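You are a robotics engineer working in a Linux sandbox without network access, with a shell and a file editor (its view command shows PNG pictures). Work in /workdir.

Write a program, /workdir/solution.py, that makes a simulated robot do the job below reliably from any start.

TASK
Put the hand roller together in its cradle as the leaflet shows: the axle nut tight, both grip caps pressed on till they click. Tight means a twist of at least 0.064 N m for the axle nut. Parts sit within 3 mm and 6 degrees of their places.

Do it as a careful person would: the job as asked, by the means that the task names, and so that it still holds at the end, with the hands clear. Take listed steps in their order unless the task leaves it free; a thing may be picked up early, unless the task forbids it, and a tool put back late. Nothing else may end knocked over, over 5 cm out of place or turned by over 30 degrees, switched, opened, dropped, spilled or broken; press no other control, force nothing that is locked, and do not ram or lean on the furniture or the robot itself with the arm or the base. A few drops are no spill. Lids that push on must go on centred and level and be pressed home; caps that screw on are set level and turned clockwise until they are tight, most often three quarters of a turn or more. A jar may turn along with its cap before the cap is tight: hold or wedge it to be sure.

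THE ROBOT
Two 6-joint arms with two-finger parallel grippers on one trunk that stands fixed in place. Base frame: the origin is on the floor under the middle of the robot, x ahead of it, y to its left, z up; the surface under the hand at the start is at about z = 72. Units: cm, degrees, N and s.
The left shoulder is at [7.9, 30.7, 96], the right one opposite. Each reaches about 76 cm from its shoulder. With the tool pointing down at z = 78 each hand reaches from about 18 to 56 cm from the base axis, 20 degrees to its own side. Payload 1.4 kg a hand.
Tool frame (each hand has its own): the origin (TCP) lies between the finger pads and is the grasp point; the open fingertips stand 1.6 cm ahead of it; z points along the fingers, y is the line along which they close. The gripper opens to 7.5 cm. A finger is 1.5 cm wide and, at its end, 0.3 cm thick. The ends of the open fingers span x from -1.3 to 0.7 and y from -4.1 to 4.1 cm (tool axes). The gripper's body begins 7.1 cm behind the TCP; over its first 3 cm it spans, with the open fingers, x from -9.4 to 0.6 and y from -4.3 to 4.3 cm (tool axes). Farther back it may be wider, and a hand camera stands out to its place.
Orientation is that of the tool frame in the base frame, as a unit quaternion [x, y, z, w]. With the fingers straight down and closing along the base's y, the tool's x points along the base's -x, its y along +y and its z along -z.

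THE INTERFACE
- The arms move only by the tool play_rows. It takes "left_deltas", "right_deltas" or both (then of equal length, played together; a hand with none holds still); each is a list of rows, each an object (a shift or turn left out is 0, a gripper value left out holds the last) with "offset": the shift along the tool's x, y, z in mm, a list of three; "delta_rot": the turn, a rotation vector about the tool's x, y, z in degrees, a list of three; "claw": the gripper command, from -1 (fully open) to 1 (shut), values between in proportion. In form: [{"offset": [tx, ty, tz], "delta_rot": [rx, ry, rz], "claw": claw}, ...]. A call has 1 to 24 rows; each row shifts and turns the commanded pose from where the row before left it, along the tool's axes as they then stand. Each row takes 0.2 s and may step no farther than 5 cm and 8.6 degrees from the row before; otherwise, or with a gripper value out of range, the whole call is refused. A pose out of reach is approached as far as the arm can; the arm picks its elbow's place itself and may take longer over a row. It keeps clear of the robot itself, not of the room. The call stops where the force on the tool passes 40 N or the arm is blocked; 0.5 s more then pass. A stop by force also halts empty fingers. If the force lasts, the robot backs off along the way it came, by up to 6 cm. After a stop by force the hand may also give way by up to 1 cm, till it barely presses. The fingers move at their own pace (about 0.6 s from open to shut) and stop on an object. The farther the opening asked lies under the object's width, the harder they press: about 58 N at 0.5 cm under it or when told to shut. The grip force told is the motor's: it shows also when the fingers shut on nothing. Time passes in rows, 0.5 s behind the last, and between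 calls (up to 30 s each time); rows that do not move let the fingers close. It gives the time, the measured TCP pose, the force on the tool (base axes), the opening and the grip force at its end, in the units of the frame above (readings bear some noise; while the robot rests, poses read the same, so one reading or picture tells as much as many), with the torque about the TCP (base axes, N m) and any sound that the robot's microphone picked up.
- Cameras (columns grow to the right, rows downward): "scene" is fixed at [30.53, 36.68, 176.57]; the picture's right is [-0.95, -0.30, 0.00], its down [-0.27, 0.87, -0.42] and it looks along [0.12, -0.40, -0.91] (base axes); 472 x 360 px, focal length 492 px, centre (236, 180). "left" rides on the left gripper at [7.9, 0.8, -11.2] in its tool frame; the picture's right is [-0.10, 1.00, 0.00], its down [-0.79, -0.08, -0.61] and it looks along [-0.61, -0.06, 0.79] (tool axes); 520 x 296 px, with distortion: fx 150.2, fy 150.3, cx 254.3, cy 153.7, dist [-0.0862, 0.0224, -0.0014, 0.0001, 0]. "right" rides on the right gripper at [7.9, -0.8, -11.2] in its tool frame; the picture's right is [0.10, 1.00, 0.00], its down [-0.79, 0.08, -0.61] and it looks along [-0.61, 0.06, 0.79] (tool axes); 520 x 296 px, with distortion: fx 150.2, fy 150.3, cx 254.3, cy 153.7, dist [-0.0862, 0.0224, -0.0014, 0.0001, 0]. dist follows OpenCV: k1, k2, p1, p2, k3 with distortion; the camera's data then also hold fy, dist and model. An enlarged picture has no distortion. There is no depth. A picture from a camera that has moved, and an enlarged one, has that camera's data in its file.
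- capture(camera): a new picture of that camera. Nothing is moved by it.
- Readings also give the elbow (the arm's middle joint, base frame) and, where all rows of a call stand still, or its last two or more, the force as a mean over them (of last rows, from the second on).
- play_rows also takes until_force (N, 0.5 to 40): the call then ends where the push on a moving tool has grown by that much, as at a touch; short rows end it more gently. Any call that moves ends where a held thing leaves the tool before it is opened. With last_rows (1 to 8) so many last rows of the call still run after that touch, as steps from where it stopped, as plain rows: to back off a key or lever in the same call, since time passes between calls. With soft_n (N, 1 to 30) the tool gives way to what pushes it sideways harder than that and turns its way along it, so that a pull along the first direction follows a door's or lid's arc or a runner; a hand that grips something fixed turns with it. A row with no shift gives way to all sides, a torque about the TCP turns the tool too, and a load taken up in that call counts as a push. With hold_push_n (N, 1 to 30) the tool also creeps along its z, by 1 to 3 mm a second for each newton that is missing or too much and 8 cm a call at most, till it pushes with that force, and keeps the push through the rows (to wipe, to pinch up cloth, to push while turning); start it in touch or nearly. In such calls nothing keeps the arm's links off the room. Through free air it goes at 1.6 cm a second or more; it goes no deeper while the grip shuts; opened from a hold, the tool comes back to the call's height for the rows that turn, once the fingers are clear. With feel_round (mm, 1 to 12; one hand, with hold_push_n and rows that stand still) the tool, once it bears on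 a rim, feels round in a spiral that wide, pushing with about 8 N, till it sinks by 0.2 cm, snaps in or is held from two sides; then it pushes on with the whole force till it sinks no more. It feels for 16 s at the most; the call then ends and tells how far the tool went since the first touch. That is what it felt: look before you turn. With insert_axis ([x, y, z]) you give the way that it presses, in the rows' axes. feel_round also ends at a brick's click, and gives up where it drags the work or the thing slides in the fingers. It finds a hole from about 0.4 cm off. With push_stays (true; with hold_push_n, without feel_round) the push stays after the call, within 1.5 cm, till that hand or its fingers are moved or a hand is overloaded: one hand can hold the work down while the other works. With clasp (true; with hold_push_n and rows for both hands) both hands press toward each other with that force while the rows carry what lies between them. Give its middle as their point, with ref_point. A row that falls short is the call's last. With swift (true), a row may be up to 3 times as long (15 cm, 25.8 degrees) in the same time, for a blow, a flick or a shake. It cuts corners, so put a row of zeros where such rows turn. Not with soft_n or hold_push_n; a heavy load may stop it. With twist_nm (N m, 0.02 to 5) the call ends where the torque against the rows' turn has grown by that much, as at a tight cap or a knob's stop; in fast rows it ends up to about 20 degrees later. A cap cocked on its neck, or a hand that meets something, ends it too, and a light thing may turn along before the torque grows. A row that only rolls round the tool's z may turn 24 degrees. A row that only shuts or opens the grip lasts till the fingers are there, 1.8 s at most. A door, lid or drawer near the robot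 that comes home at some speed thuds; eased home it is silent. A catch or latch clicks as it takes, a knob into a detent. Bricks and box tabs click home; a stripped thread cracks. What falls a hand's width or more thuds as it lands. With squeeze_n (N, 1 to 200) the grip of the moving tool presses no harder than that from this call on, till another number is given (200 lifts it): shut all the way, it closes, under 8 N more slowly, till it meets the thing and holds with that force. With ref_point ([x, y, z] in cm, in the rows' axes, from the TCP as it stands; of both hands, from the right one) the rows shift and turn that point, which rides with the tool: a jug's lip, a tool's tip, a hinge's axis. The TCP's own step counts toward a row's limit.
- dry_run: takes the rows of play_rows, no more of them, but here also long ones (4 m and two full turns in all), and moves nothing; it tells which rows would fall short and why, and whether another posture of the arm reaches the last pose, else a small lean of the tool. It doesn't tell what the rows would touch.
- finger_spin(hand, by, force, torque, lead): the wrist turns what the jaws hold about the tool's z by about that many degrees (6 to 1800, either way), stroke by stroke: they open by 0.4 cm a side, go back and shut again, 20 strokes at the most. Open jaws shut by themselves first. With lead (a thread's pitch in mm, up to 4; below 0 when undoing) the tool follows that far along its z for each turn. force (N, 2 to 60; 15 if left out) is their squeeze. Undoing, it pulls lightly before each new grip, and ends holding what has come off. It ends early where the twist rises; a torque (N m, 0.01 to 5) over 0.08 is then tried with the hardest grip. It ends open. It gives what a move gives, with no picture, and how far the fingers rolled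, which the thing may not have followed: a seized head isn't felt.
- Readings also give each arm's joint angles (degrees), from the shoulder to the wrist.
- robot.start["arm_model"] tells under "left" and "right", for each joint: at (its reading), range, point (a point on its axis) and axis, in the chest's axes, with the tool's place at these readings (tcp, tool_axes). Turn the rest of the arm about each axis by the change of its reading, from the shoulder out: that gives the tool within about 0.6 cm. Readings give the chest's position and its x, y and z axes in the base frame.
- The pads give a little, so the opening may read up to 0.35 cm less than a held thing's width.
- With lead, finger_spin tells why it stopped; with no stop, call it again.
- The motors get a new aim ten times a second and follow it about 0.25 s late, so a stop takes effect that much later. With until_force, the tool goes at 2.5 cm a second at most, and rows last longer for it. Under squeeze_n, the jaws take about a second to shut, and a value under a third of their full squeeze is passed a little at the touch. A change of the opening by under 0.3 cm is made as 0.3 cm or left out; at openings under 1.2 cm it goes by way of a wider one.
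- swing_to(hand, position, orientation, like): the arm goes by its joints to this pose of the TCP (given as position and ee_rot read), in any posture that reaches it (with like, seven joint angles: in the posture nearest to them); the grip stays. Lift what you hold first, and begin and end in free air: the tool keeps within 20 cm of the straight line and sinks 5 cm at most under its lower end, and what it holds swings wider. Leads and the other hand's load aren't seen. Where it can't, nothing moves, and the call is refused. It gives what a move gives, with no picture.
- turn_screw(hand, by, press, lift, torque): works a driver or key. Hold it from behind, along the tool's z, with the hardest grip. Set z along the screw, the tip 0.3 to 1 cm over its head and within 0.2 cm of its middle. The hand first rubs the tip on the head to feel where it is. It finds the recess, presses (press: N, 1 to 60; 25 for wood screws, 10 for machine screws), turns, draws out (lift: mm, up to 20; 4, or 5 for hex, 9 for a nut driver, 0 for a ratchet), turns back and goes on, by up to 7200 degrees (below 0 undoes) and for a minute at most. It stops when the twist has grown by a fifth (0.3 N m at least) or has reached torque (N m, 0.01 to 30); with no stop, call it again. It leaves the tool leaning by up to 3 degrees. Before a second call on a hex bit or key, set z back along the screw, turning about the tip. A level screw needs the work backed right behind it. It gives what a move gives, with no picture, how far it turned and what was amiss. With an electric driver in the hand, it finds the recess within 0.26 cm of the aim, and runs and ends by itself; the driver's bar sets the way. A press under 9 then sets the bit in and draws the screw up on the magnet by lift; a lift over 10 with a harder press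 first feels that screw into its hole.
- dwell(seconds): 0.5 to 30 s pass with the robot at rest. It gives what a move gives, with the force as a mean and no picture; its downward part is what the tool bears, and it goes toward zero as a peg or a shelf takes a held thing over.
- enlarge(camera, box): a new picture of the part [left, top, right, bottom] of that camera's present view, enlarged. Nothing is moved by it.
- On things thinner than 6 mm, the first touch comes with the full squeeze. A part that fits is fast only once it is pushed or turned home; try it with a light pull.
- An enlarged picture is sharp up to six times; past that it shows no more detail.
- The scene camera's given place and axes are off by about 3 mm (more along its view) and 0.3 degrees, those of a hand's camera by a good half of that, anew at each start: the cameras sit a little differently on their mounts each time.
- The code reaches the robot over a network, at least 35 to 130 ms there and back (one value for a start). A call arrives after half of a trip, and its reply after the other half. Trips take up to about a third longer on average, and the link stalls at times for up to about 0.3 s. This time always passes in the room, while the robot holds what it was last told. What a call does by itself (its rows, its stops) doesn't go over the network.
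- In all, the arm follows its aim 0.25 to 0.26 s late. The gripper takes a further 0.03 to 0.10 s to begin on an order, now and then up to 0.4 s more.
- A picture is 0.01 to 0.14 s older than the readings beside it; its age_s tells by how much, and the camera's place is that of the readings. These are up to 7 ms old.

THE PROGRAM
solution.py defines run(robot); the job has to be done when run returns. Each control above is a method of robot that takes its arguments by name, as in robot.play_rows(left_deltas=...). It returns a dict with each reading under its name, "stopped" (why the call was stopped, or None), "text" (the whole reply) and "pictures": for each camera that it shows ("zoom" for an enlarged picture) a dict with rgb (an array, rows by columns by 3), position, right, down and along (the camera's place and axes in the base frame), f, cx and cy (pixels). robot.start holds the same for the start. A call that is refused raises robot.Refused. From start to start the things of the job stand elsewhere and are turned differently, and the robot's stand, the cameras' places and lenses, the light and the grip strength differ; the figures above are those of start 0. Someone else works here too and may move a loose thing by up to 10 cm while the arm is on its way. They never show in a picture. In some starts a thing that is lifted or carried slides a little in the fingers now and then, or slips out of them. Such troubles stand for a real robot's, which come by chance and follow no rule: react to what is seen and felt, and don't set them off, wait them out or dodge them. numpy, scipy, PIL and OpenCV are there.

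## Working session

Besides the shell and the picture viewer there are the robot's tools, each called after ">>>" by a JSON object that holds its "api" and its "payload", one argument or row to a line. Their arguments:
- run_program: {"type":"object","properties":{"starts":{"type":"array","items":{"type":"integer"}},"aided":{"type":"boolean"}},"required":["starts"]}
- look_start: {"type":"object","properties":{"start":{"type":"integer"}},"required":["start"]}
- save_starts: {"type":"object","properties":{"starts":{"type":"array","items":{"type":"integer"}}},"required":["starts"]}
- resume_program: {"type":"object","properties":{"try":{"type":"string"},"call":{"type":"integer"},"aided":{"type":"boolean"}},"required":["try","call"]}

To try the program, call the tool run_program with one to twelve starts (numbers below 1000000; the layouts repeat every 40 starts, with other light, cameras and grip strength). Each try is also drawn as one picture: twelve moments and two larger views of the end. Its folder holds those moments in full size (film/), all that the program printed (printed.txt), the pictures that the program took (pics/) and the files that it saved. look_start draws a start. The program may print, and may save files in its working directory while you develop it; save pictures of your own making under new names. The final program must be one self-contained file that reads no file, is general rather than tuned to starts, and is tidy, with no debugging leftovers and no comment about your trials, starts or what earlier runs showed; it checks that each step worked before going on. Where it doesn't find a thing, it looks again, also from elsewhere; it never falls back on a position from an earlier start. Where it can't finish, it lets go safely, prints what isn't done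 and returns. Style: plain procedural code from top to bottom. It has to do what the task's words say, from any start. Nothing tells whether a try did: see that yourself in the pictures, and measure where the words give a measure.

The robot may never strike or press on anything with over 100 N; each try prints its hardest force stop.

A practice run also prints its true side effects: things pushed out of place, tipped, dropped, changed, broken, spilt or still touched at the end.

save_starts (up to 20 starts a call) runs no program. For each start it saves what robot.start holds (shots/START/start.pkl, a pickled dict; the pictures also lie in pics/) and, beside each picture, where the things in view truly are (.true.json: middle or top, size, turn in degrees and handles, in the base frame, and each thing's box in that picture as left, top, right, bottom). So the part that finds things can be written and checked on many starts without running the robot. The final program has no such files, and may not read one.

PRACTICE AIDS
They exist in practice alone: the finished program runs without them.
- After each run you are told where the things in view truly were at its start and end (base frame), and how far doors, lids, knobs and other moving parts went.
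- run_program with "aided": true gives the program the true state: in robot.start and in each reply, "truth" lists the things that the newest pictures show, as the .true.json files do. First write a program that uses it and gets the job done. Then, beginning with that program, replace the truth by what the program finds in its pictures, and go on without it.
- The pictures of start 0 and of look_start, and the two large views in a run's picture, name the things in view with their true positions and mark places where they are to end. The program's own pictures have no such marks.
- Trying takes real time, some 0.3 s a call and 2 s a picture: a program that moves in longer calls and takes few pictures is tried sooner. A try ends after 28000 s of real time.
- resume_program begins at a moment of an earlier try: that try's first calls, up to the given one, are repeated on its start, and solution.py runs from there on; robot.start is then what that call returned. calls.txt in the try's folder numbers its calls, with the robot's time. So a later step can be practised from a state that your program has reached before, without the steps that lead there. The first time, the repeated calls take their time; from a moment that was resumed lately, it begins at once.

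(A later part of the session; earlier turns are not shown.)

```bash
cd /workdir; cat src/g_look.py src/g_search.py
```

```text
# ---------------------------------------------------------------- looking at things

GAZE = 20.0


def middle_of(name):
    return carry(things[name]["T"], SHAPES[things[name]["kind"]]["middle"])


def others_than(*names):
    return [(t["kind"], t["T"]) for name, t in things.items() if name not in names]


def close_up(hand, points):
    """An enlarged picture that just takes in the points."""
    arm = arms[hand]
    lens = dict(T=tool(hand) @ arm["mount"], f=arm["lens"][0], centre=arm["lens"][1])
    pixels = project(lens, points)
    zoom = np.clip(np.min(arm["size"] / (np.ptp(pixels, axis=0) + 14)), 1.3, 6)
    return snap(hand, zoom, lens["T"][:3, 3] + 15 * rays(lens, (pixels.min(0) + pixels.max(0)) / 2))


def corners_of(name):
    return carry(things[name]["T"], SHAPES[things[name]["kind"]]["corners"])


def viewpoints(hand, target, distance, points):
    """Tool poses from which the camera sees the points, with how good each is."""
    eye, cloud, options = arms[hand]["mount"][:3, 3], obstacles(), []
    ray = turn("y", -GAZE) @ UP
    for azimuth in range(-165, 166, 15):
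        for pitch in (-10, 0, 12, 25, 38):
            R = facing(azimuth, pitch)
            T = pose(target - R @ (eye + distance * ray), R)
            room = room_at(hand, T)
            if room > 0.8 and hand_gap(T, 7.5, cloud) > 2:
                hidden = hidden_by(hand_solids(7.5)[:5], T, points, carry(T, eye), 0.5)
                for kind, place in others_than():
                    hidden |= hidden_by(SHAPES[kind]["solids"], place, points, carry(T, eye), -0.1)
                roll = abs(joints_for(hand, T)[0][5])
                options.append((min(room, 2) - 10 * hidden.mean() - 0.04 * abs(pitch - 18) - 0.5 * roll, azimuth, T))
    return options


def two_views(*subjects, distance=21):
    """A wide picture and a close one of each set of points, from each of two sides."""
    points = np.concatenate([s[np.linspace(0, len(s) - 1, 16).astype(int)] for s in subjects])
    target, pairs = (points.min(0) + points.max(0)) / 2, []
    for hand in HANDS:
        options = viewpoints(hand, target, distance, points)
        pairs += [(a[0] + b[0] + 0.12 * min(b[1] - a[1], 75) + 3 * (not arms[hand]["parked"]), hand, a[2], b[2])
                  for a in options for b in options if 0 < b[1] - a[1] <= 90]
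    if not pairs:
        raise Trouble("no place to look from")
    _, hand, *poses = max(pairs, key=lambda pair: pair[0])
    views = []
    for T in sorted(poses, key=lambda T: angle_between(T[:3, 0], tool(hand)[:3, 0])):
        travel(hand, T)
        if arms[hand]["width"] < 7:
            open_to(hand, 7.5)
        views += [look(hand, 1.6, target)] + [close_up(hand, subject) for subject in subjects]
    return views


def refit(name, views, shift, degrees, reach=0.2, axes=None):
    """Pose of a thing from pictures, the share of its edges found, and the covariance."""
    kind, T = things[name]["kind"], things[name]["T"]
    spread = spread_of(shift, degrees, np.eye(3) if axes is None else axes)
    if SHAPES[kind]["round"]:
        level = np.eye(6) - np.outer(np.r_[0, 0, 0, T[:3, 2]], np.r_[0, 0, 0, T[:3, 2]]) * 0.999
        spread = level @ spread @ level
    squash = np.eye(4)
    for arm in arms.values():
        if arm["held"] == name and kind == "sleeve":
            squash[1, 1] = min((arm["width"] - 0.03) / 3.76, 1)
    T, share, cov = fit_shape(views, SHAPES[kind], T @ squash, spread, others_than(name, "fixtures"), reach)
    return T @ inverse(squash), share, cov


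# ---------------------------------------------------------------- finding the mat

CRADLED = pose([5.5, 6.0, 0.0], turn("z", -90))


def sight_from(hand, place, pitch):
    """A wide picture, its camera's pose by the mat's grid and outline, and where that puts the mat."""
    goal = within_limits(hand, joints_for(hand, read_of(hand, pose(place, facing(0, pitch))))[0])
    follow(hand, sweep(hand, arms[hand]["read"], goal) + [goal])
    if not arms[hand]["calibrated"]:
        open_to(hand, 4.5)
        arms[hand]["calibrated"] = calibrate_mount(hand)
        open_to(hand, 7.5)
    view = snap(hand, 1.25, carry(tool(hand), [0, 0, 12.0]))
    rough = grid_search(view, 8.8)
    if rough is None:
        return None
    middle = np.r_[mat_middle(view, rough), 0]
    fit = grid_fit(view, shifted(rough, -middle), spread_of(1.0, 2.0))
    dbg_keep(view, 'sight')
    middle = middle - twist_between(view["T"], rough, view["tool"][:3, 3])[:3] * [1, 1, 0]
    return fit and dict(view=view, fit=fit, middle=middle, read=arms[hand]["read"])


def first_sights(hand):
    """Looks for the mat, then from over its own end of it, until two sights agree."""
    side, sights = 1 if hand == "left" else -1, []
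    arms[hand]["parked"] = False
    for x, y, height in ((38, 22, 20), (42, 14, 17), (34, 26, 17), (46, 24, 19), (40, 30, 15), (36, 18, 22)):
        place = np.array([x, y * side, height], float)
        if sights:
            place = np.minimum(sights[-1]["middle"] + [x - 52, (y + 14) * side, 16], [44, 99, 16])
        sight = sight_from(hand, place, 10 if sights else 0)
        dbg('sight', hand, place, sight and sight["middle"])
        for earlier in sights if sight else []:
            if np.linalg.norm(sight["middle"] - earlier["middle"]) < 1.3:
                return earlier, sight
        sights += [sight] if sight else []
    raise Trouble("the mat cannot be seen")


def find_mat():
    things.update(frame=dict(kind="frame", T=CRADLED), fixtures=dict(kind="fixtures", T=np.eye(4)))
    sights = first_sights("left") + first_sights("right")
    middle = np.mean([sight["middle"] for sight in sights], 0)
    world["origin"] = world["origin"] + middle
    for sight in sights:
        hand = sight["view"]["hand"]
        fade_rest(hand, 20)
        arms[hand]["read"] = shifted(sight["read"], -middle)
        learn_from(dict(hand=hand, tool=tool(hand), T=tool(hand) @ arms[hand]["mount"]), sight["fit"])
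    dbg('boot', world["origin"])


def overview(shift):
    """Pictures from high above spots all over the mat, shifted along it, the nearer hand taking each."""
    views = []
    spots = [(x, y + shift) for k, y in enumerate(range(35, -36, -14)) for x in ((3, -14), (-14, 3))[k % 2]]
    for hand in sorted(HANDS, key=lambda hand: arms[hand]["parked"]):
        for x, y in spots:
            if (y + world["origin"][1] > 0) != (hand == "left"):
                continue
            target, options = np.array([x, y, 0.0]), []
            for pitch in range(-12, 40, 6):
                for azimuth in range(-45, 46, 15):
                    for distance in (28, 32):
                        R = facing(azimuth, pitch)
                        T = pose(target - R @ (arms[hand]["mount"][:3, 3] + distance * turn("y", -12) @ UP), R)
                        points = carry(T, hand_points(7.5))
                        if room_at(hand, T) > 1.5 and points[:, 2].min() > 12 and free_space(points) > 2:
                            options.append((abs(pitch + 3) + 0.2 * abs(azimuth) + distance, len(options), T))
            if options:
                travel(hand, min(options)[2])
                views.append(look(hand, 2.1, target))
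                dbg_keep(views[-1], 'survey')
    return views
# ---------------------------------------------------------------- finding the parts
# The pictures' edges are laid on level planes, where the outline of each kind of part is
# sought in each stance and direction.  The best matches are then fitted and compared.

CELL, LEVEL, WAYS = 0.2, 0.25, 12
FIELD_CORNER, FIELD_SIZE = np.array([-33.0, -55.0]), (305, 550)
BUSHES = ("lower bush", "upper bush")
TINTS = dict(sleeve=((-1.1, 1.05, -0.1), (0.45, 0.3, 0.15)), core=((-0.2, 0.25, 0.05), (0.5, 0.35, 0.2)),
             grip=((-0.45, 0.8, 0.28), (0.4, 0.17, 0.14)), arm=((-0.1, 0.42, 0.03), (0.8, 0.17, 0.17)),
             bush=((0.35, 0.4, 0.0), (0.4, 0.15, 0.14)), nut=((-0.35, 0.62, 0.65), (0.55, 0.25, 0.27)),
             cap=((-0.85, 0.38, 0.0), (0.45, 0.2, 0.15)))


def edge_layers(view, known):
    """The picture's unexplained edges as they fall on the mat's plane round the camera, a layer for each direction."""
    eye = view["T"][:3, 3]
    pixels = project(view, np.dstack([*np.mgrid[-260:260, -260:260] * 0.1, np.zeros((520, 520))]) + eye * [1, 1, 0])
    fingers = [(finger + [0, view["width"] / 2, 0]) * [1, side, 1] for finger in FINGER for side in (1, -1)]
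    solids = [carry(view["tool"], finger) for finger in fingers] + [carry(T, s) for kind, T in known for s in SHAPES[kind]["pieces"]]
    free = np.ones(view["teal"].shape, np.uint8)
    for solid in solids:
        cv2.fillConvexPoly(free, cv2.convexHull(project(view, solid).astype(np.int32)), 0)
    shown = sample(cv2.erode(free, np.ones((7, 7), np.uint8), borderValue=0).astype(np.float32), pixels)
    gx, gy = np.gradient(sample(np.log(light_of(view) ** 0.45 + 0.1), pixels), axis=(0, 1))
    twice = np.sum(gy * gy - gx * gx, 2) - 2j * np.sum(gx * gy, 2)
    strength = np.clip((np.sqrt(np.abs(twice)) - 0.02) / 0.045, 0, 1) * shown * (1 - sample(view["inner"], pixels))
    lengthwise = np.maximum(-np.cos(np.angle(twice)), 0) ** 2
    long_lines = np.clip(3 * (strength * lengthwise).sum(1) / (shown.sum(1) + 100) - 0.6, 0, 1)
    strength *= 1 - cv2.dilate(long_lines[:, None], np.ones((3, 1), np.uint8)) * lengthwise
    turned = (np.angle(twice)[None] - 2 * np.pi * np.arange(WAYS)[:, None, None] / WAYS).astype(np.float32)
    return eye, shown, np.uint8(255 * strength * np.maximum(np.cos(turned), 0) ** 3)


def edge_field(layers, level, way):
    """How clearly the views agree on an edge at a height and in a direction, cell by cell."""
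    total, count = 0, 0.7
    for eye, shown, strengths in layers:
        scale = 10 * eye[2] / (eye[2] - level * LEVEL)
        x, y = (FIELD_CORNER - eye[:2]) * scale + 260
        M = np.array([[scale * CELL, 0, y], [0, scale * CELL, x]])
        seen, strength = (cv2.warpAffine(image, M, FIELD_SIZE[::-1], flags=cv2.INTER_LINEAR | cv2.WARP_INVERSE_MAP)
                          for image in (shown, strengths[way]))
        total, count = total + strength / np.float32(255), count + seen
    return total / count


def outline_matches(layers, fields, kind, T):
    """How well the outline of a part turned and raised as T matches, shifted to each cell."""
    points, tangents = own_edges(SHAPES[kind], carry(inverse(T), 100 * UP))
    points, tangents = carry(T, points), tangents @ T[:3, :3].T
    level = np.nonzero(np.abs(tangents[:, 2]) < 0.8)[0]
    level = level[::len(level) // 70 + 1]
    score = np.zeros((FIELD_SIZE[0] - 100, FIELD_SIZE[1] - 100), np.float32)
    for (x, y, z), tangent in zip(points[level], tangents[level]):
        key = (round(z / LEVEL), round(heading(tangent) * WAYS / 180) % WAYS)
        if key not in fields:
            fields[key] = edge_field(layers, *key)
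        i, j = 50 + round(x / CELL), 50 + round(y / CELL)
        score += fields[key][i:i + score.shape[0], j:j + score.shape[1]]
    return score / len(level)


def likely_poses(layers, fields, kind, stance, count):
    """The best matches for a kind of part in one stance."""
    upright = SHAPES[kind]["round"] and abs(stance[2, 2]) > 0.99
    length = np.ptp(SHAPES[kind]["corners"], axis=0).max()
    yaws = [0] if upright else np.arange(0, 360 if kind in ("arm", "bush", "cap") else 180, min(50 / length, 20))
    poses = [pose(z * UP, turn("z", yaw)) @ stance for yaw in yaws for z in (TABLE, 0) + (0.7, 1.4) * (kind == "arm")]
    best, which = 0, 0
    for k, T in enumerate(poses):
        score = outline_matches(layers, fields, kind, T)
        best, which = np.maximum(best, score), np.where(score > best, k, which)
    peaks = np.argwhere(best == cv2.dilate(best, np.ones((9, 9), np.uint8)))
    peaks = peaks[np.argsort(-best[tuple(peaks.T)])[:count]]
    return [shifted(poses[which[tuple(peak)]], np.r_[FIELD_CORNER + CELL * (peak + 50), 0]) for peak in peaks]


def tint_of(views, kind, T, known):
    """The colour of a part's upper side against the mat's: brightness, redness and yellowness, as logarithms."""
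    shape, colours = SHAPES[kind], []
    points = carry(T, shape["skin"] + 0.15 * unit(shape["middle"] - shape["skin"]))
    for view in views:
        seen = unhidden(view, points, known)
        if seen.sum() > 10 and view["inner"].sum() > 2000:
            mat = np.median(view["rgb"][view["inner"] > 0], 0)
            colours.append(np.log((sample(view["rgb"], project(view, points[seen])[None])[0] + 10.0) / (mat + 10)))
    red, green, blue = np.concatenate(colours).T if colours else np.zeros((3, 1))
    return np.median([green, red - green, green - blue], 1)


def support_gap(kind, T, known):
    """How far a part would hang in the air, or below zero, lie inside the mat or something else."""
    points = carry(T, np.r_[SHAPES[kind]["corners"], SHAPES[kind]["skin"]])
    return min([above_ground(points)] + [part_gap(other, place, points) for other, place in known])


def hole_on_top(views, T):
    """Whether the upper end of a standing cap shows its dark hole."""
    top = carry(T, [0, 0, 1.1 * (T[2, 2] > 0)])
    shades = [[np.median(sample(light_of(view), project(view, top + ring(radius, 0))[None])) for radius in (0.08, 0.5)] for view in views]
    return 2 * sum(inner < 0.35 * outer for inner, outer in shades) > len(shades)


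def weigh_up(views, kind, T, known):
    """A rough pose fitted to the pictures, and before it, how well edges, colour and support bear it out."""
    views = [view for view in views if in_picture(view, carry(T, SHAPES[kind]["corners"])).mean() > 0.3]
    for reach in (0.45, 0.25):
        T, share, _ = fit_shape(views, SHAPES[kind], T, spread_of(0.35, 8), known, reach)
    usual, play = TINTS[kind]
    middle = SHAPES[kind]["middle"]
    if any(other == kind and np.linalg.norm(carry(T, middle) - carry(place, middle)) < 1.1 for other, place in known):
        return 0.0, T
    strange = np.maximum(np.abs(tint_of(views, kind, T, known) - usual) / play - 1, 0).sum()
    if kind == "cap" and abs(T[2, 2]) > 0.8:
        strange += hole_on_top(views, T) == (T[2, 2] > 0)
    return share - 0.3 * strange - 0.6 * max(abs(support_gap(kind, T, known)) - 0.12, 0), T


def best_of(matches):
    return max(matches, key=lambda match: match[0])


def polish(views, kind, match, known, rounds):
    """Tries poses close to a match for as long as it is not convincing."""
    for _ in range(rounds):
        if match[0] > 0.85:
            break
        sway = np.radians(12 if SHAPES[kind]["round"] else 5)
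        T = twisted(match[1], world["dice"].normal(0, [0.15] * 3 + [sway] * 3), carry(match[1], SHAPES[kind]["middle"]))
        match = best_of([match, weigh_up(views, kind, T, known)])
    return match


def search(views, names):
    """Finds these parts anew in the pictures; those that are not seen are forgotten."""
    for name in names:
        things.pop(name, None)
    views = [view for view in views if view["fixed"]]
    layers, fields = [edge_layers(view, others_than()) for view in views], {}
    for name in sorted(names, key=lambda name: list(TINTS).index(STEPS[name]["kind"])) if views else []:
        kind, known, match = STEPS[name]["kind"], others_than(), (-1.0, np.eye(4))
        for stance in sorted(STANCES[kind], key=lambda T: tilt_between(kind, T, STEPS[name]["seat"]) > 45):
            if match[0] < 0.75:
                guesses = likely_poses(layers, fields, kind, stance, 6 if SHAPES[kind]["round"] else 3)
                found = best_of([weigh_up(views, kind, T, known) for T in guesses])
                match = best_of([match, polish(views, kind, found, known, 8 * (0.35 < found[0] < 0.75))])
        dbg('search', name, match[0], show(match[1]))
        if match[0] > 0.55:
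            things[name] = dict(kind=kind, T=match[1])
    if all(name in things and name in names for name in BUSHES) and things[BUSHES[0]]["T"][2, 2] < things[BUSHES[1]]["T"][2, 2]:
        things[BUSHES[0]], things[BUSHES[1]] = things[BUSHES[1]], things[BUSHES[0]]


def levelled(kind, T):
    """A pose made exact where the part plainly rests on the mat or the table in one of its stances."""
    for stance in STANCES[kind]:
        for turned in GRASPS[kind]["turns"]:
            up = (T @ turned)[:3, :3] @ stance[2, :3]
            if angle_between(up, UP) < (5 if SHAPES[kind]["round"] else 1.5):
                flat = twisted(T, np.r_[0, 0, 0, np.cross(up, UP)], carry(T, SHAPES[kind]["middle"]))
                gap = above_ground(carry(flat, SHAPES[kind]["corners"]))
                return shifted(flat, -gap * UP) if abs(gap) < 0.15 else T
    return T


def look_closely(name):
    """Takes a loose part's exact pose from two sides; where it is not there, gives the wide pictures taken."""
    kind, known, middle = things[name]["kind"], others_than(name), middle_of(name)
    views = two_views(middle + (corners_of(name) - middle) + 0.7 * unit(corners_of(name) - middle))
    guesses, ground = [things[name]["T"]], middle * [1, 1, 0] - above_ground(middle[None] * [1, 1, 0]) * UP
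    for stance in STANCES[kind] if kind in ("bush", "nut", "cap") else []:
        guesses += [pose(ground, turn("z", yaw)) @ stance for yaw in range(0, 360 if abs(stance[2, 2]) < 0.9 else 1, 30)]
    close = [view for view in views if "fixed" not in view]
    worth, T = polish(close, kind, best_of([weigh_up(close, kind, T, known) for T in guesses]), known, 16)
    dbg('closely', name, worth, show(T), '->', show(levelled(kind, T)))
    for view in close: dbg_keep(view, 'closely', name, T)
    if worth < 0.5:
        return [view for view in views if "fixed" in view]
    things[name]["T"] = levelled(kind, T)
    return None


def locate(name):
    """Finds a loose part: where it was, else near there, else anywhere, with views from ever new places."""
    for shift in (3, -3, 6, None):
        for _ in range(2):
            if name in things:
                views = look_closely(name)
                if views is None:
                    return
                search(views, [name])
        if shift is not None:
            search(overview(shift), [other for other in STEPS if other not in world["fitted"]])
    raise Trouble("the %s is nowhere to be seen" % name)
```

```bash
cd /workdir; cat src/h_hands.py src/i_nut.py
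```

```text
# ---------------------------------------------------------------- picking up and putting on

SQUEEZE = dict(bush=30, core=20, sleeve=2, nut=15, cap=12, grip=40, arm=55)


def moved_with(name, T, plan):
    """Takes a part's new pose, and moves the planned grasp along."""
    plan["start"] = T @ inverse(things[name]["T"]) @ plan["start"]
    things[name]["T"] = T


def way_out(T):
    """The direction in which open fingers leave a part: straight up, unless one of them is under it."""
    return -T[:3, 2] if abs(T[2, 1]) > 0.4 else UP


def pick_up(name, plan):
    hand, kind, way = plan["hand"], things[name]["kind"], way_out(plan["start"] @ plan["grasp"])
    world["grasp"] = plan["key"]
    travel(hand, shifted(plan["start"] @ plan["grasp"], 3 * way))
    open_to(hand, plan["width"] + FINGER_ROOM)
    look(hand, 1.6, middle_of(name))
    view = close_up(hand, corners_of(name))
    T, share, _ = refit(name, [view], (0.2, 0.2, 0.02), (0.5, 0.5, 2), 0.3)
    dbg('hover', name, share, twist_between(things[name]["T"], T) * 10)
    dbg_keep(view, 'hover', name, T)
    if share < 0.5:
        raise Trouble("the %s is not where it was" % name)
    moved_with(name, T, plan)
    goal = plan["start"] @ plan["grasp"]
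    for height, sideways in ((1.6, 0.15), (0.5, 0.1), (0, 0.1)):
        glide(hand, shifted(goal, height * way))
        settle(hand, shifted(goal, height * way), np.array([[0, 0, 1.2]]), sideways, 0.08 + 0.2 * height)
    dbg('at grasp', twist_between(goal, tool(hand)) * 10, arms[hand]["force"])
    shut(hand, SQUEEZE[kind])
    dbg('shut', arms[hand]["width"], world["reply"][hand + "_grip_force"], arms[hand]["force"])
    look(hand, 1.6, middle_of(name))
    things[name]["T"], arms[hand]["held"] = plan["start"], name
    view = close_up(hand, corners_of(name))
    T, share, _ = refit(name, [view], (0.15, 0.15, 0.04), (0.5, 0.5, 2), 0.25)
    dbg('in fingers', share, twist_between(things[name]["T"], T) * 10, (inverse(tool(hand)) @ T)[:3, 3])
    dbg_keep(view, 'shut', name, T)
    arms[hand].update(hold=inverse(tool(hand)) @ T, held_width=arms[hand]["width"], lost=False)
    lift_clear(hand)
    check_hold(hand)


def lift_clear(hand):
    """Raises the held part off the mat, or off the axle or the pins."""
    arm = arms[hand]
    kind, T = things[arm["held"]]["kind"], tool(hand) @ arm["hold"]
    frame = obstacles(*[name for name in things if name != "frame"])
    rise(hand, max([3] + [z + 1.5 for z in range(11) if part_gap(kind, shifted(T, z * UP), frame) < 0]))


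def still_held(hand):
    arm = arms[hand]
    return arm["held"] and not arm["lost"] and arm["width"] > arm["held_width"] - 0.6


def check_hold(hand):
    """Looks whether the part is still in the fingers, and follows it if it has slid."""
    arm = arms[hand]
    name = arm["held"]
    if not still_held(hand):
        raise Trouble("the %s has slipped out of the fingers" % name)
    now, was = tool(hand), tool(hand) @ arm["hold"]
    things[name]["T"] = was
    view, fits = close_up(hand, corners_of(name)), []
    for slide, swing in [(0, 0), (0.2, 0), (0.4, 0), (0.1, 6), (0.1, -6), (0.3, 12), (0.3, -12)]:
        things[name]["T"] = twisted(was, np.r_[-slide * UP, np.radians(swing) * now[:3, 1]], carry(now, [0, 0, 1]))
        fits.append(refit(name, [view], (0.1, 0.03, 0.1), (0.5, 3, 0.5), 0.25, now[:3, :3]))
        if fits[-1][1] > 0.72:
            break
    T, share, _ = max(fits, key=lambda fit: fit[1] + 0.12 * (fit is fits[0]))
    change = twist_between(was, T, carry(was, SHAPES[things[name]["kind"]]["middle"]))
    dbg('hold', len(fits), share, change[:3] @ now[:3, :3] * 10, np.degrees(change[3:] @ now[:3, :3]), arm["width"])
    dbg_keep(view, 'hold', name, T)
    if share < 0.4:
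        raise Trouble("the %s has shifted too far in the fingers" % name)
    if np.linalg.norm(change[:3]) > 0.03 or np.linalg.norm(change[3:]) > 0.015:
        arm["hold"] = inverse(now) @ T
    things[name]["T"] = now @ arm["hold"]


def lower(hand, goal, points, to, step):
    """Sinks along the vertical through a pose to a height over it, unless it catches; gives the offsets on the way."""
    lag, track = -0.5, [(carry(tool(hand), points) - carry(goal, points)).mean(0)]
    while len(track) < 60 and track[-1][2] > to + 0.06:
        height = track[-1][2]
        down = np.clip(height - to, 0.15, step if lag < 0.25 else 0.2)
        nudge(hand, shifted(goal, height * UP), points, 0.35, down)
        track.append((carry(tool(hand), points) - carry(goal, points)).mean(0))
        sunk = height - track[-1][2]
        lag = max(0.0 if sunk > 0.08 else -0.5, min(lag + down - sunk, 0.3 if sunk > 0.08 else 9))
        dbg('   low %.2f lag %.2f' % (height - sunk, lag), (carry(tool(hand), points) - carry(goal, points))[:, :2].ravel() * 10, arms[hand]["force"], arms[hand]["width"])
        if lag > 0.7 or arms[hand]["force"][2] > 6:
            break
    return np.array(track)


def line_up(hand, goal, points, within):
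    """Brings points of the tool over their places, checking by the grid; tells whether they came near."""
    for _ in range(3):
        settle(hand, goal, points, within, 0.15)
        look(hand, 1.6)
        dbg_keep(world['last_look'], 'line', arms[hand]["held"])
        if misses(hand, goal, points)[0] < within + 0.02:
            break
    dbg('lined up', misses(hand, goal, points))
    return misses(hand, goal, points)[0] < within + 0.15


def next_try(caught, window, sight):
    """The offset at which a part most likely goes on, after those at which it has caught; sight is least sure in depth."""
    offsets = np.mgrid[-20:21, -20:21].transpose(1, 2, 0) * 0.02
    belief = (1 + (np.sum(offsets ** 2, -1) - 0.6 * (offsets @ sight) ** 2) / 0.12 ** 2) ** -2.5
    for offset in caught:
        belief *= 1 - 0.75 * np.exp(-(np.linalg.norm(offsets - offset, axis=-1) / window) ** 4)
    return offsets.reshape(-1, 2)[cv2.GaussianBlur(belief, (0, 0), np.hypot(window / 2, 0.02) / 0.02).argmax()]


def feed(hand, seat, holes, gate):
    """Takes the held part through a gate: lines up over it, and backs off to try beside it where it catches."""
    arm, places, caught, drifts, astray = arms[hand], carry(seat, holes), [], [np.zeros(2)], 0
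    entry, passed, window = gate
    while len(caught) < 14 and astray < 3:
        swing = (0, 0, 0.012, -0.012)[len(caught) % 4] * (len(holes) > 1)
        aim = next_try(caught, window, unit((places.mean(0) - (tool(hand) @ arm["mount"])[:3, 3])[:2])) - np.mean(drifts, 0)
        goal = twisted(seat, np.r_[aim, 0, 0, 0, swing], places.mean(0)) @ inverse(arm["hold"])
        points = carry(arm["hold"], holes)
        track = lower(hand, goal, points, entry + 0.5, 0.6)
        if track[-1, 2] < entry + 0.56:
            astray += not line_up(hand, shifted(goal, (entry + 0.3) * UP), points, max(window / 2, 0.05))
            track = lower(hand, goal, points, passed, 0.2)
        check_hold(hand)
        if (carry(tool(hand) @ arm["hold"], holes) - places)[:, 2].max() < passed + 0.2:
            return
        drifts.append(track[np.argmax(track[:, 2] < max(entry + 0.03, track[-1, 2] + 0.1)), :2].clip(-0.15, 0.15))
        caught.append(aim + drifts[-1])
        dbg('caught at', caught[-1], aim, track[-1], (carry(tool(hand) @ arm["hold"], holes) - places).ravel())
        glide(hand, shifted(tool(hand), 1.1 * UP))
    raise Trouble("the %s does not go on" % arm["held"])


def slide_home(hand, seat, ledge):
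    """Opens the fingers a little, and rattles the part between them for as long as it hangs on the axle's ledge."""
    arm = arms[hand]
    name = arm["held"]
    things[name]["T"] = tool(hand) @ arm["hold"]
    open_to(hand, arm["held_width"] + 0.55)
    here = arm["read"]
    ways = np.array([here[:3, 1], unit(np.cross(here[:3, 1], UP))])
    for count in range(14):
        if (things[name]["T"] - seat)[2, 3] < ledge - 0.4:
            return True
        view = close_up(hand, corners_of(name))
        T, share, _ = refit(name, [view], 0.15, 3, 0.3)
        dbg('hangs?', share, show(T), (T - seat)[2, 3])
        dbg_keep(view, 'hangs', name, T)
        if share < 0.55:
            return True
        things[name]["T"] = T
        angles = np.radians(45) * np.arange(1, 21) * (-1) ** count
        play(hand, [shifted(here, [0.55 * np.sin(a), 0.35 * (count % 3 > 0) * np.cos(a)] @ ways) for a in angles] + [here] * 2)
    return False


def put_on(hand, seat, holes, gates, stop):
    arm = arms[hand]
    travel(hand, shifted(seat @ inverse(arm["hold"]), (gates[0][0] + 1.6) * UP))
    look(hand, 1.6)
    check_hold(hand)
    for gate in gates:
        feed(hand, seat, holes, gate)
    lower(hand, seat @ inverse(arm["hold"]), carry(arm["hold"], holes), stop, 0.5)


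def let_go(hand, lift):
    arm = arms[hand]
    open_to(hand, arm["held_width"] + 1.1)
    arm["held"] = None
    if way_out(tool(hand)) is not UP:
        glide(hand, shifted(tool(hand), 3.2 * way_out(tool(hand))))
    rise(hand, lift)


# ---------------------------------------------------------------- putting down

def come_to_rest(kind, T):
    """The pose into which a part settles when it is let go on the mat."""
    options = [(angle_between(stance[2, :3], turned[2, :3]), turned, stance) for stance in STANCES[kind] for turned in T @ GRASPS[kind]["turns"]]
    angle, T, stance = min(options, key=lambda option: option[0])
    R = rot(unit(np.cross(T[:3, :3] @ stance[2, :3], UP)) * np.radians(angle)) @ T[:3, :3]
    return shifted(resting(kind, R), carry(T, SHAPES[kind]["middle"]) * [1, 1, 0])


def put_down(hand, end):
    arm = arms[hand]
    thing = things[arm["held"]]
    travel(hand, shifted(end @ inverse(arm["hold"]), 2.5 * UP))
    look(hand, 1.6)
    lower(hand, end @ inverse(arm["hold"]), carry(arm["hold"], [SHAPES[thing["kind"]]["middle"]]), -0.1, 0.5)
    thing["T"] = come_to_rest(thing["kind"], tool(hand) @ arm["hold"])
    let_go(hand, 3)


def set_aside(hand):
    """Puts the held part down on a free spot, standing as it now hangs."""
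    arm = arms[hand]
    name, kind = arm["held"], things[arm["held"]]["kind"]
    stance = min(STANCES[kind], key=lambda T: tilt_between(kind, tool(hand) @ arm["hold"], T))
    poses = depots(name, [stance], [0]).reshape(-1, 4, 4) @ inverse(arm["hold"])
    lowest = (poses[:, 2, :3] @ hand_points(arm["held_width"] + 1.1).T).min(1) + poses[:, 2, 3]
    poses[:, 2, 3] += np.maximum(0.2 - lowest, 0)
    worths = worth_of(np.minimum(room_at(hand, poses), room_at(hand, pose(3 * UP) @ poses))) + 3 * np.minimum(lowest, 0)
    T, worth = best_usable(hand, poses, worths, arm["held_width"] + 1.1, 3.0, obstacles(name))
    if worth == -np.inf:
        raise Trouble("there is no room to put the %s down" % name)
    put_down(hand, T @ arm["hold"])


def free_hands():
    """After a mishap, leaves both hands empty and up in the air; a part that was lost is forgotten."""
    take_in(world["robot"].dwell(seconds=1))
    for hand, arm in arms.items():
        if still_held(hand):
            lift_clear(hand)
            set_aside(hand)
        elif not arm["parked"]:
            open_to(hand, arm["width"] + 1.2)
            things.pop(arm["held"], None)
            arm["held"] = None
            if tool(hand)[2, 3] < AXLE_TOP + 3:
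                rise(hand, AXLE_TOP + 3 - tool(hand)[2, 3])


# ---------------------------------------------------------------- pressing

def press_pose(name, place, width):
    """A hand, its pose and the point of its fingertips for pressing on a place."""
    points = obstacles(name)
    for pitch in np.arange(0, 61, 7.5):
        tip, options = np.array([0.5 if pitch else -0.05, 0, 1.6]), []
        poses = np.array([pose(place + 0.3 * UP - facing(a, pitch) @ tip, facing(a, pitch)) for a in range(-180, 180, 10)])
        for hand in HANDS:
            room = np.minimum(room_at(hand, poses), room_at(hand, pose(3 * UP) @ poses))
            worths = worth_of(room - 0.7) - arms[hand]["parked"]
            options.append((hand, *best_usable(hand, poses, worths, width, 2.5, points)))
        hand, T, worth = max(options, key=lambda option: option[2])
        if worth > -np.inf:
            return hand, shifted(T, -0.3 * UP), tip
    raise Trouble("the %s cannot be pressed" % name)


def bear_down(hand, tip, most, clicks):
    """Pushes straight down, harder and harder, until something has clicked or a force is reached."""
    rest = aim = arms[hand]["read"]
    out, trim = unit((rest[:3, 3] - arm_base(hand)) * [1, 1, 0]), np.zeros(3)
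    for force in np.arange(4, most + 0.1, 4):
        last, aim = aim, straining(hand, rest, tip, trim - force * UP)
        reply = play(hand, line(last, aim, 0.4, 2) + [aim] * 2, start=last)
        felt, skid = arms[hand]["force"], np.linalg.norm((carry(arms[hand]["read"], tip) - carry(rest, tip))[:2])
        dbg('   push', force, felt, twist_between(rest, arms[hand]["read"], carry(rest, tip)) * [10, 10, 10, 57, 57, 57])
        if reply["stopped"]:
            return
        if world["clicks"] > clicks or felt[2] > most or skid > 0.9:
            break
        trim += 0.5 * (felt @ out) * out
    play(hand, line(aim, rest, 0.6, 3), start=aim)


def press(name, place, width, most):
    hand, goal, tip = press_pose(name, place, width)
    clicks = world["clicks"]
    dbg('PRESS', name, hand, goal[:3, 2], most)
    travel(hand, shifted(goal, 2.5 * UP))
    look(hand, 1.6, place)
    open_to(hand, width)
    lower(hand, goal, tip[None], 0.7, 0.6)
    line_up(hand, shifted(goal, 0.5 * UP), tip[None], 0.08)
    lower(hand, goal, tip[None], -1.0, 0.2)
    bear_down(hand, tip, most, clicks)
    rise(hand, 2.5)
# ---------------------------------------------------------------- turning the nut

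NUT_OPENING, NUT_LEAD = 3.2, 0.1
NUT_SQUEEZE, NUT_TWIST = 25, 0.075


def nut_grasp(azimuth, pitch):
    """The tool's pose, from the middle of the nut's seat, with its fingertips just clear of the side arm."""
    R = facing(azimuth, pitch)
    pad, lowest = [-0.3 - pitch / 300, 0, 1.1 - pitch / 150], [0.55, 0, 1.6]
    return pose(0.12 * UP - R @ pad * [1, 1, 0] - R @ lowest * UP, R)


def nut_strokes(place):
    """The hand, the pitch and the run of azimuths, clockwise, that give the longest stroke."""
    azimuths, points, options = np.arange(170, -171, -5), obstacles("nut", "frame", "arm", "upper bush", "sleeve", "core"), []
    for hand in HANDS:
        for pitch in np.arange(0, 61, 7.5):
            poses = np.array([shifted(nut_grasp(a, pitch), place) for a in azimuths])
            good = np.minimum(room_at(hand, poses), room_at(hand, pose(2 * UP) @ poses)) > 1
            good[good] = [hand_gap(T, NUT_OPENING, points) > 0.4 for T in poses[good]]
            for run in np.split(np.arange(len(good)), np.nonzero(np.diff(good))[0] + 1):
                if good[run[0]] and len(run) > 4:
                    spare = max(len(run) - 29, 0) // 2
                    run = run[spare:spare + 29]
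                    options.append((np.log(len(run)) - pitch / 45 + spare / 100, hand, pitch, azimuths[run].tolist()))
    if not options:
        raise Trouble("the nut cannot be reached")
    return max(options)[1:]


def turn_once(hand, poses, nut):
    """Grips the nut and turns it along these poses; gives the angle, and whether it resisted with a tight nut's twist."""
    arm, points = arms[hand], carry(inverse(poses[0]), [nut])
    glide(hand, poses[0])
    look(hand, 1.6)
    settle(hand, poses[0], points, 0.15, 0.1)
    shut(hand, NUT_SQUEEZE)
    gripped = arm["width"] > 1.7
    dbg('   nut grip', misses(hand, poses[0], points), arm["width"], world["reply"][hand + "_torque"])
    reply = play(hand, [read_of(hand, shifted(T, -0.15 * UP)) for T in poses[:len(poses) if gripped else 1]], twist_nm=NUT_TWIST)
    reached = min(range(len(poses)), key=lambda k: angle_between(poses[k][:3, 1], tool(hand)[:3, 1]))
    resisted = gripped and "torque" in (reply["stopped"] or "")
    dbg('   nut turn', 5 * reached, reply["stopped"], arm["width"], world["reply"][hand + "_torque"], arm["force"], carry(tool(hand), points)[0] - nut)
    open_to(hand, NUT_OPENING)
    play(hand, line(arm["read"], read_of(hand, shifted(poses[reached], 0.5 * UP)), 0.8, 4)
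         + [read_of(hand, shifted(T, 0.5 * UP)) for T in poses[reached::-1]])
    return 5 * reached, resisted


def run_nut_down(height):
    """Turns the nut down from that height over its seat, at last in short strokes; tells whether it resisted twice."""
    place = carry(things["frame"]["T"], STEPS["nut"]["seat"][:3, 3])
    hand, pitch, azimuths = nut_strokes(place)
    dbg('NUT', hand, pitch, azimuths[0], azimuths[-1], height)
    poses = [shifted(nut_grasp(azimuth, pitch), place) for azimuth in azimuths]
    travel(hand, shifted(poses[0], 2.5 * UP))
    open_to(hand, NUT_OPENING)
    look(hand, 1.6)
    glide(hand, shifted(poses[0], 0.8 * UP))
    to_go, resisted = height / NUT_LEAD, [False]
    while to_go > -1.2 and sum(resisted[-3:]) < 2:
        steps = len(poses) if to_go > 0.5 and not resisted[-1] else 9
        angle, firm = turn_once(hand, poses[:steps], place + 0.5 * UP)
        to_go -= max(angle, 30) / 360
        resisted.append(firm and to_go < 1.5)
    rise(hand, 2.5)
    return sum(resisted[-3:]) == 2
```

```bash
cd /workdir; cat src/k_job.py; cat dev/main2.py; cat dev/brief.py
```

```text
# ---------------------------------------------------------------- the leaflet's steps
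# Seats are in the frame's own axes.  A gate is a height over the seat at which a
# hole meets something, a height at which it has passed that, and its play there.
# A press is a point of the seated part with the fingers' opening for it.

def step(kind, seat, holes, gates, presses, stop=0.1, ledge=99.0):
    return dict(kind=kind, seat=seat, holes=carry(inverse(seat), holes), gates=gates, stop=stop, ledge=ledge,
                presses=[(carry(inverse(seat), point), width) for point, width in presses])


def cap_step(x):
    return step("cap", pose([x, 0, 5.9]), [(x, 0, 5.9)], [(0.9, 0.55, 0.12)], [((x, 0, 7.1), 0)])


STEPS = {
    "lower bush": step("bush", pose([0, 0, 0.3]), [(0, 0, 0.3)], [(9.9, 9.45, 0.09)], [((0, 0, 1), 2.0)], 2.4, 8.5),
    "core": step("core", pose([0, 0, 1]), [(0, 0, 1)], [(9.2, 8.7, 0.45), (0.8, 0.35, 0.12)], [((0, 0, 8), 1.9)]),
    "sleeve": step("sleeve", pose([0, 0, 1]), [(0, 0, 1)], [(9.2, 8.7, 0.8), (7, 6.5, 0.1)], [((0, 0, 8), 3.0)]),
    "upper bush": step("bush", pose([0, 0, 8.7], turn("x", 180)), [(0, 0, 7.2)], [(3, 2.55, 0.09)], [((0, 0, 8.7), 1.4)], ledge=1.6),
    "grip": step("grip", pose([11.2, 0, 3.4]), [(x, 0, 3.4) for x in PIN_AT], [(3.4, 2.9, 0.12)], [((11.2, 0, 5.6), 0)], ledge=2.6),
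    "arm": step("arm", pose([0, 0, 5.6]), [(0, 0, 8.7)] + [(x, 0, 5.6) for x in PIN_AT], [(1.5, 0.75, 0.12)],
                [((0, 0, 9), 1.2), ((11.2, 0, 5.9), 0)]),
    "nut": step("nut", pose([0, 0, 9]), [(0, 0, 9)], [(1.2, 0.8, 0.1)], [], 0.55),
    "near cap": cap_step(PIN_AT[0]),
    "far cap": cap_step(PIN_AT[1])}


def seat_of(name):
    seat = things["frame"]["T"] @ STEPS[name]["seat"]
    if name == "sleeve":
        ends = carry(things["core"]["T"], [(0, 0, 0), (0, 0, 7)])
        return shifted(seat, (ends[ends[:, 2].argmax()] - carry(seat, 7 * UP)) * [1, 1, 0])
    return seat


def inspect_frame():
    """Measures the frame anew, and gives the close pictures taken."""
    tips = [carry(things["frame"]["T"], drum(1.0, z - 1.5, z + 0.5, x)) for x, z in [(0, AXLE_TOP)] + [(x, PIN_TOP) for x in PIN_AT]]
    views = [view for view in two_views(corners_of("frame"), *tips, distance=22) if "fixed" not in view]
    for reach in (0.2,) if world["fitted"] else (0.4, 0.2):
        things["frame"]["T"], share, _ = refit("frame", views, (0.1, 0.1, 0.03), (0.2, 0.5, 0.5), reach)
    dbg('frame', share, show(things["frame"]["T"]))
    dbg_keep(views[0], 'two', 'frame', things["frame"]["T"])
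    return views


def height_over_seat(name):
    """How far a part stands above its seat, by the fit that explains the pictures best; None if it is not there."""
    step, fits = STEPS[name], []
    things[name] = dict(kind=step["kind"], T=things["frame"]["T"] @ step["seat"])
    views = inspect_frame()
    seat = things["frame"]["T"] @ step["seat"]
    for height in [*np.arange(0, 1.7, 0.2), step["ledge"]]:
        things[name]["T"] = shifted(seat, height * UP)
        fits.append(refit(name, views, 0.12, 2, 0.25))
    things[name]["T"], share, _ = max(fits, key=lambda fit: fit[1])
    miss = carry(things[name]["T"], step["holes"]) - carry(seat, step["holes"])
    dbg('seated', name, np.array([f[1] for f in fits]), miss.ravel())
    dbg_keep(views[1 + (name == 'near cap') + 2 * (name == 'far cap')], 'seat', name, things[name]["T"])
    dbg_keep(views[5 + (name == 'near cap') + 2 * (name == 'far cap')], 'seat', name, things[name]["T"])
    if share < 0.5 or np.abs(miss[:, :2]).max() > 0.35:
        del things[name]
        return None
    return miss[:, 2].max()


def lies_on_frame(name):
    """Whether a part that was not seen elsewhere is on the frame, ready to be pressed or turned home."""
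    if name in things and np.linalg.norm((things[name]["T"] - seat_of(name))[:2, 3]) > 3:
        return False
    height = height_over_seat(name)
    return height is not None and height < STEPS[name]["ledge"] - 0.3


def fetch(name):
    """Takes a loose part, regrasping it on the mat if need be; gives the hand and the pose in which to let it go."""
    step = STEPS[name]
    for _ in range(5):
        locate(name)
        plan, last = plan_way(name, shifted(seat_of(name), step["stop"] * UP), step["gates"][0][0] + 1.6 - step["stop"])
        dbg('PLAN', name, last, plan["hand"], plan["worth"], (plan["start"] @ plan["grasp"])[:3, 2], (plan["end"] @ plan["grasp"])[:3, 2], plan["end"][:3, 3])
        pick_up(name, plan)
        if last:
            return plan["hand"], plan["end"]
        put_down(plan["hand"], plan["end"])
    raise Trouble("the %s cannot be gripped as it has to be" % name)


def place_part(name):
    step = STEPS[name]
    hand, end = fetch(name)
    middle = SHAPES[step["kind"]]["middle"]
    stop = (carry(end, middle) - carry(seat_of(name), middle))[2]
    seat, world["clicks"] = shifted(end, -stop * UP), 0
    put_on(hand, seat, carry(inverse(seat) @ seat_of(name), step["holes"]), step["gates"], stop)
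    slide_home(hand, seat, step["ledge"])
    let_go(hand, max(2.5, 11.5 - tool(hand)[2, 3]))


def press_home(name):
    """Presses a part ever harder until it is seen on its seat, a cap until it has clicked as well."""
    step = STEPS[name]
    is_cap = step["kind"] == "cap"
    for count, most in enumerate((24, 28, 32, None) if is_cap else (10, 18, 28, None)):
        height = height_over_seat(name)
        if height is None or count and height > step["ledge"] - 0.3:
            break
        if (world["clicks"] and height < 0.35) if is_cap else height < 0.15:
            return
        for point, width in step["presses"] if most else []:
            press(name, carry(things[name]["T"], point), width, most)
    raise Trouble("the %s is not down on its seat" % name)


def tighten_nut():
    """Turns the nut until it has resisted with a tight nut's twist and is seen on its seat."""
    resisted = False
    for tries_left in (3, 2, 1, 0):
        height = height_over_seat("nut")
        if height is not None and resisted and height < 0.2:
            return
        if height is None or not tries_left:
            raise Trouble("the nut is not tight")
        resisted = run_nut_down(max(height, 0))


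def fit_part(name):
    """Carries out one step, going on from where things then are after each mishap."""
    for attempt in range(7):
        dbg_checkpoint(name)
        try:
            if attempt:
                free_hands()
            afresh = attempt == 0 or attempt % 3 == 0 and name in things and name != "nut"
            if afresh or not lies_on_frame(name):
                place_part(name)
            if name == "nut":
                tighten_nut()
            else:
                press_home(name)
            world["fitted"].append(name)
            return
        except (Trouble, world["robot"].Refused) as trouble:
            print("Trying again:", trouble)
            world["failures"].append(world.pop("grasp", None))
    raise Trouble("the %s could not be fitted" % name)


def drop_off():
    """Lets go of what is still held, as low as it can be brought."""
    for hand in HANDS:
        if arms[hand]["held"]:
            lowest = carry(tool(hand), body_points(hand))[:, 2].min()
            lower(hand, shifted(tool(hand), -lowest * UP), np.zeros((1, 3)), 0, 0.6)
            let_go(hand, 6)


def withdraw():
    for action, *hand in ((free_hands,), (drop_off,), (park, "left"), (park, "right")):
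        try:
            action(*hand)
        except (Trouble, world["robot"].Refused) as trouble:
            print("While taking the hands away:", trouble)


def run(robot):
    wake(robot)
    try:
        find_mat()
        search(overview(0), list(STEPS))
        inspect_frame()
        for name in STEPS:
            fit_part(name)
    except (Trouble, robot.Refused) as trouble:
        print("Giving up:", trouble)
    withdraw()
    left = [name for name in STEPS if name not in world["fitted"]]
    print("Not done: " + ", ".join(left) if left else "The roller is together, its nut tight and both caps clicked on.")
import os; os.environ['OMP_NUM_THREADS']=os.environ['OPENBLAS_NUM_THREADS']='1'
import sys; sys.path.insert(0,'/workdir/dev')
import lib
from lib import *
import traceback,resource
CFG=dict(resume=None,after=None)
whole=lib.run
_fit=lib.fit_part
def fit_part(n):
    if n not in CFG.get('skip',()): _fit(n)
lib.fit_part=fit_part
def run(robot):
    t=time.time()
    try:
        if CFG['resume']:
            restore(robot,*CFG['resume'])
            if CFG['after']: CFG['after']()
            else:
                for n in STEPS:
                    if n not in world['fitted']: fit_part(n)
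                withdraw()
        else: whole(Counted(robot))
    except Exception: traceback.print_exc(file=sys.stdout,limit=-4)
    print('REAL %.0f CPU %.0f MEM %d'%(time.time()-t,time.process_time(),resource.getrusage(0).ru_maxrss//1000))
    save(); print(' \n'*1200)
import sys,re
run=sys.argv[1]; extra=sys.argv[2] if len(sys.argv)>2 else 'zzzz'; t0,t1=(map(float,sys.argv[3:5]) if len(sys.argv)>4 else (0,1e9))
n=0;c=0;t=0
for l in open('/workdir/runs/%s/printed.txt'%run):
    l=re.sub(r'\s+',' ',l).replace('[ ','[').replace(' ]',']').strip()
    if not l: continue
    m=re.match(r'\d+ ',l)
    if m: t=float(m.group())
    if not t0<=t<=t1: continue
    if not re.search(extra,l):
        if 'out of reach' in l: n+=1; continue
        if re.search(r'NOTE \d+ stops so far: \d+$',l): continue
        if 'caught at' in l: c+=1; continue
        if re.match(r'\d+ (low|T |push|nut |hold|lined|search|sight|hover|at grasp|shut|in fingers|closely|frame|hangs|CHECK)',l): continue
        if 'seated' in l: m=re.match(r'(.*?)\[(.*?)\] (.*)',l); l=m.group(1)+str(max(map(float,m.group(2).split())))+' '+m.group(3)
    if n or c: print('   (%d out of reach, %d caught)'%(n,c)); n=c=0
    print(l[:int(sys.argv[5]) if len(sys.argv)>5 else 130])
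```

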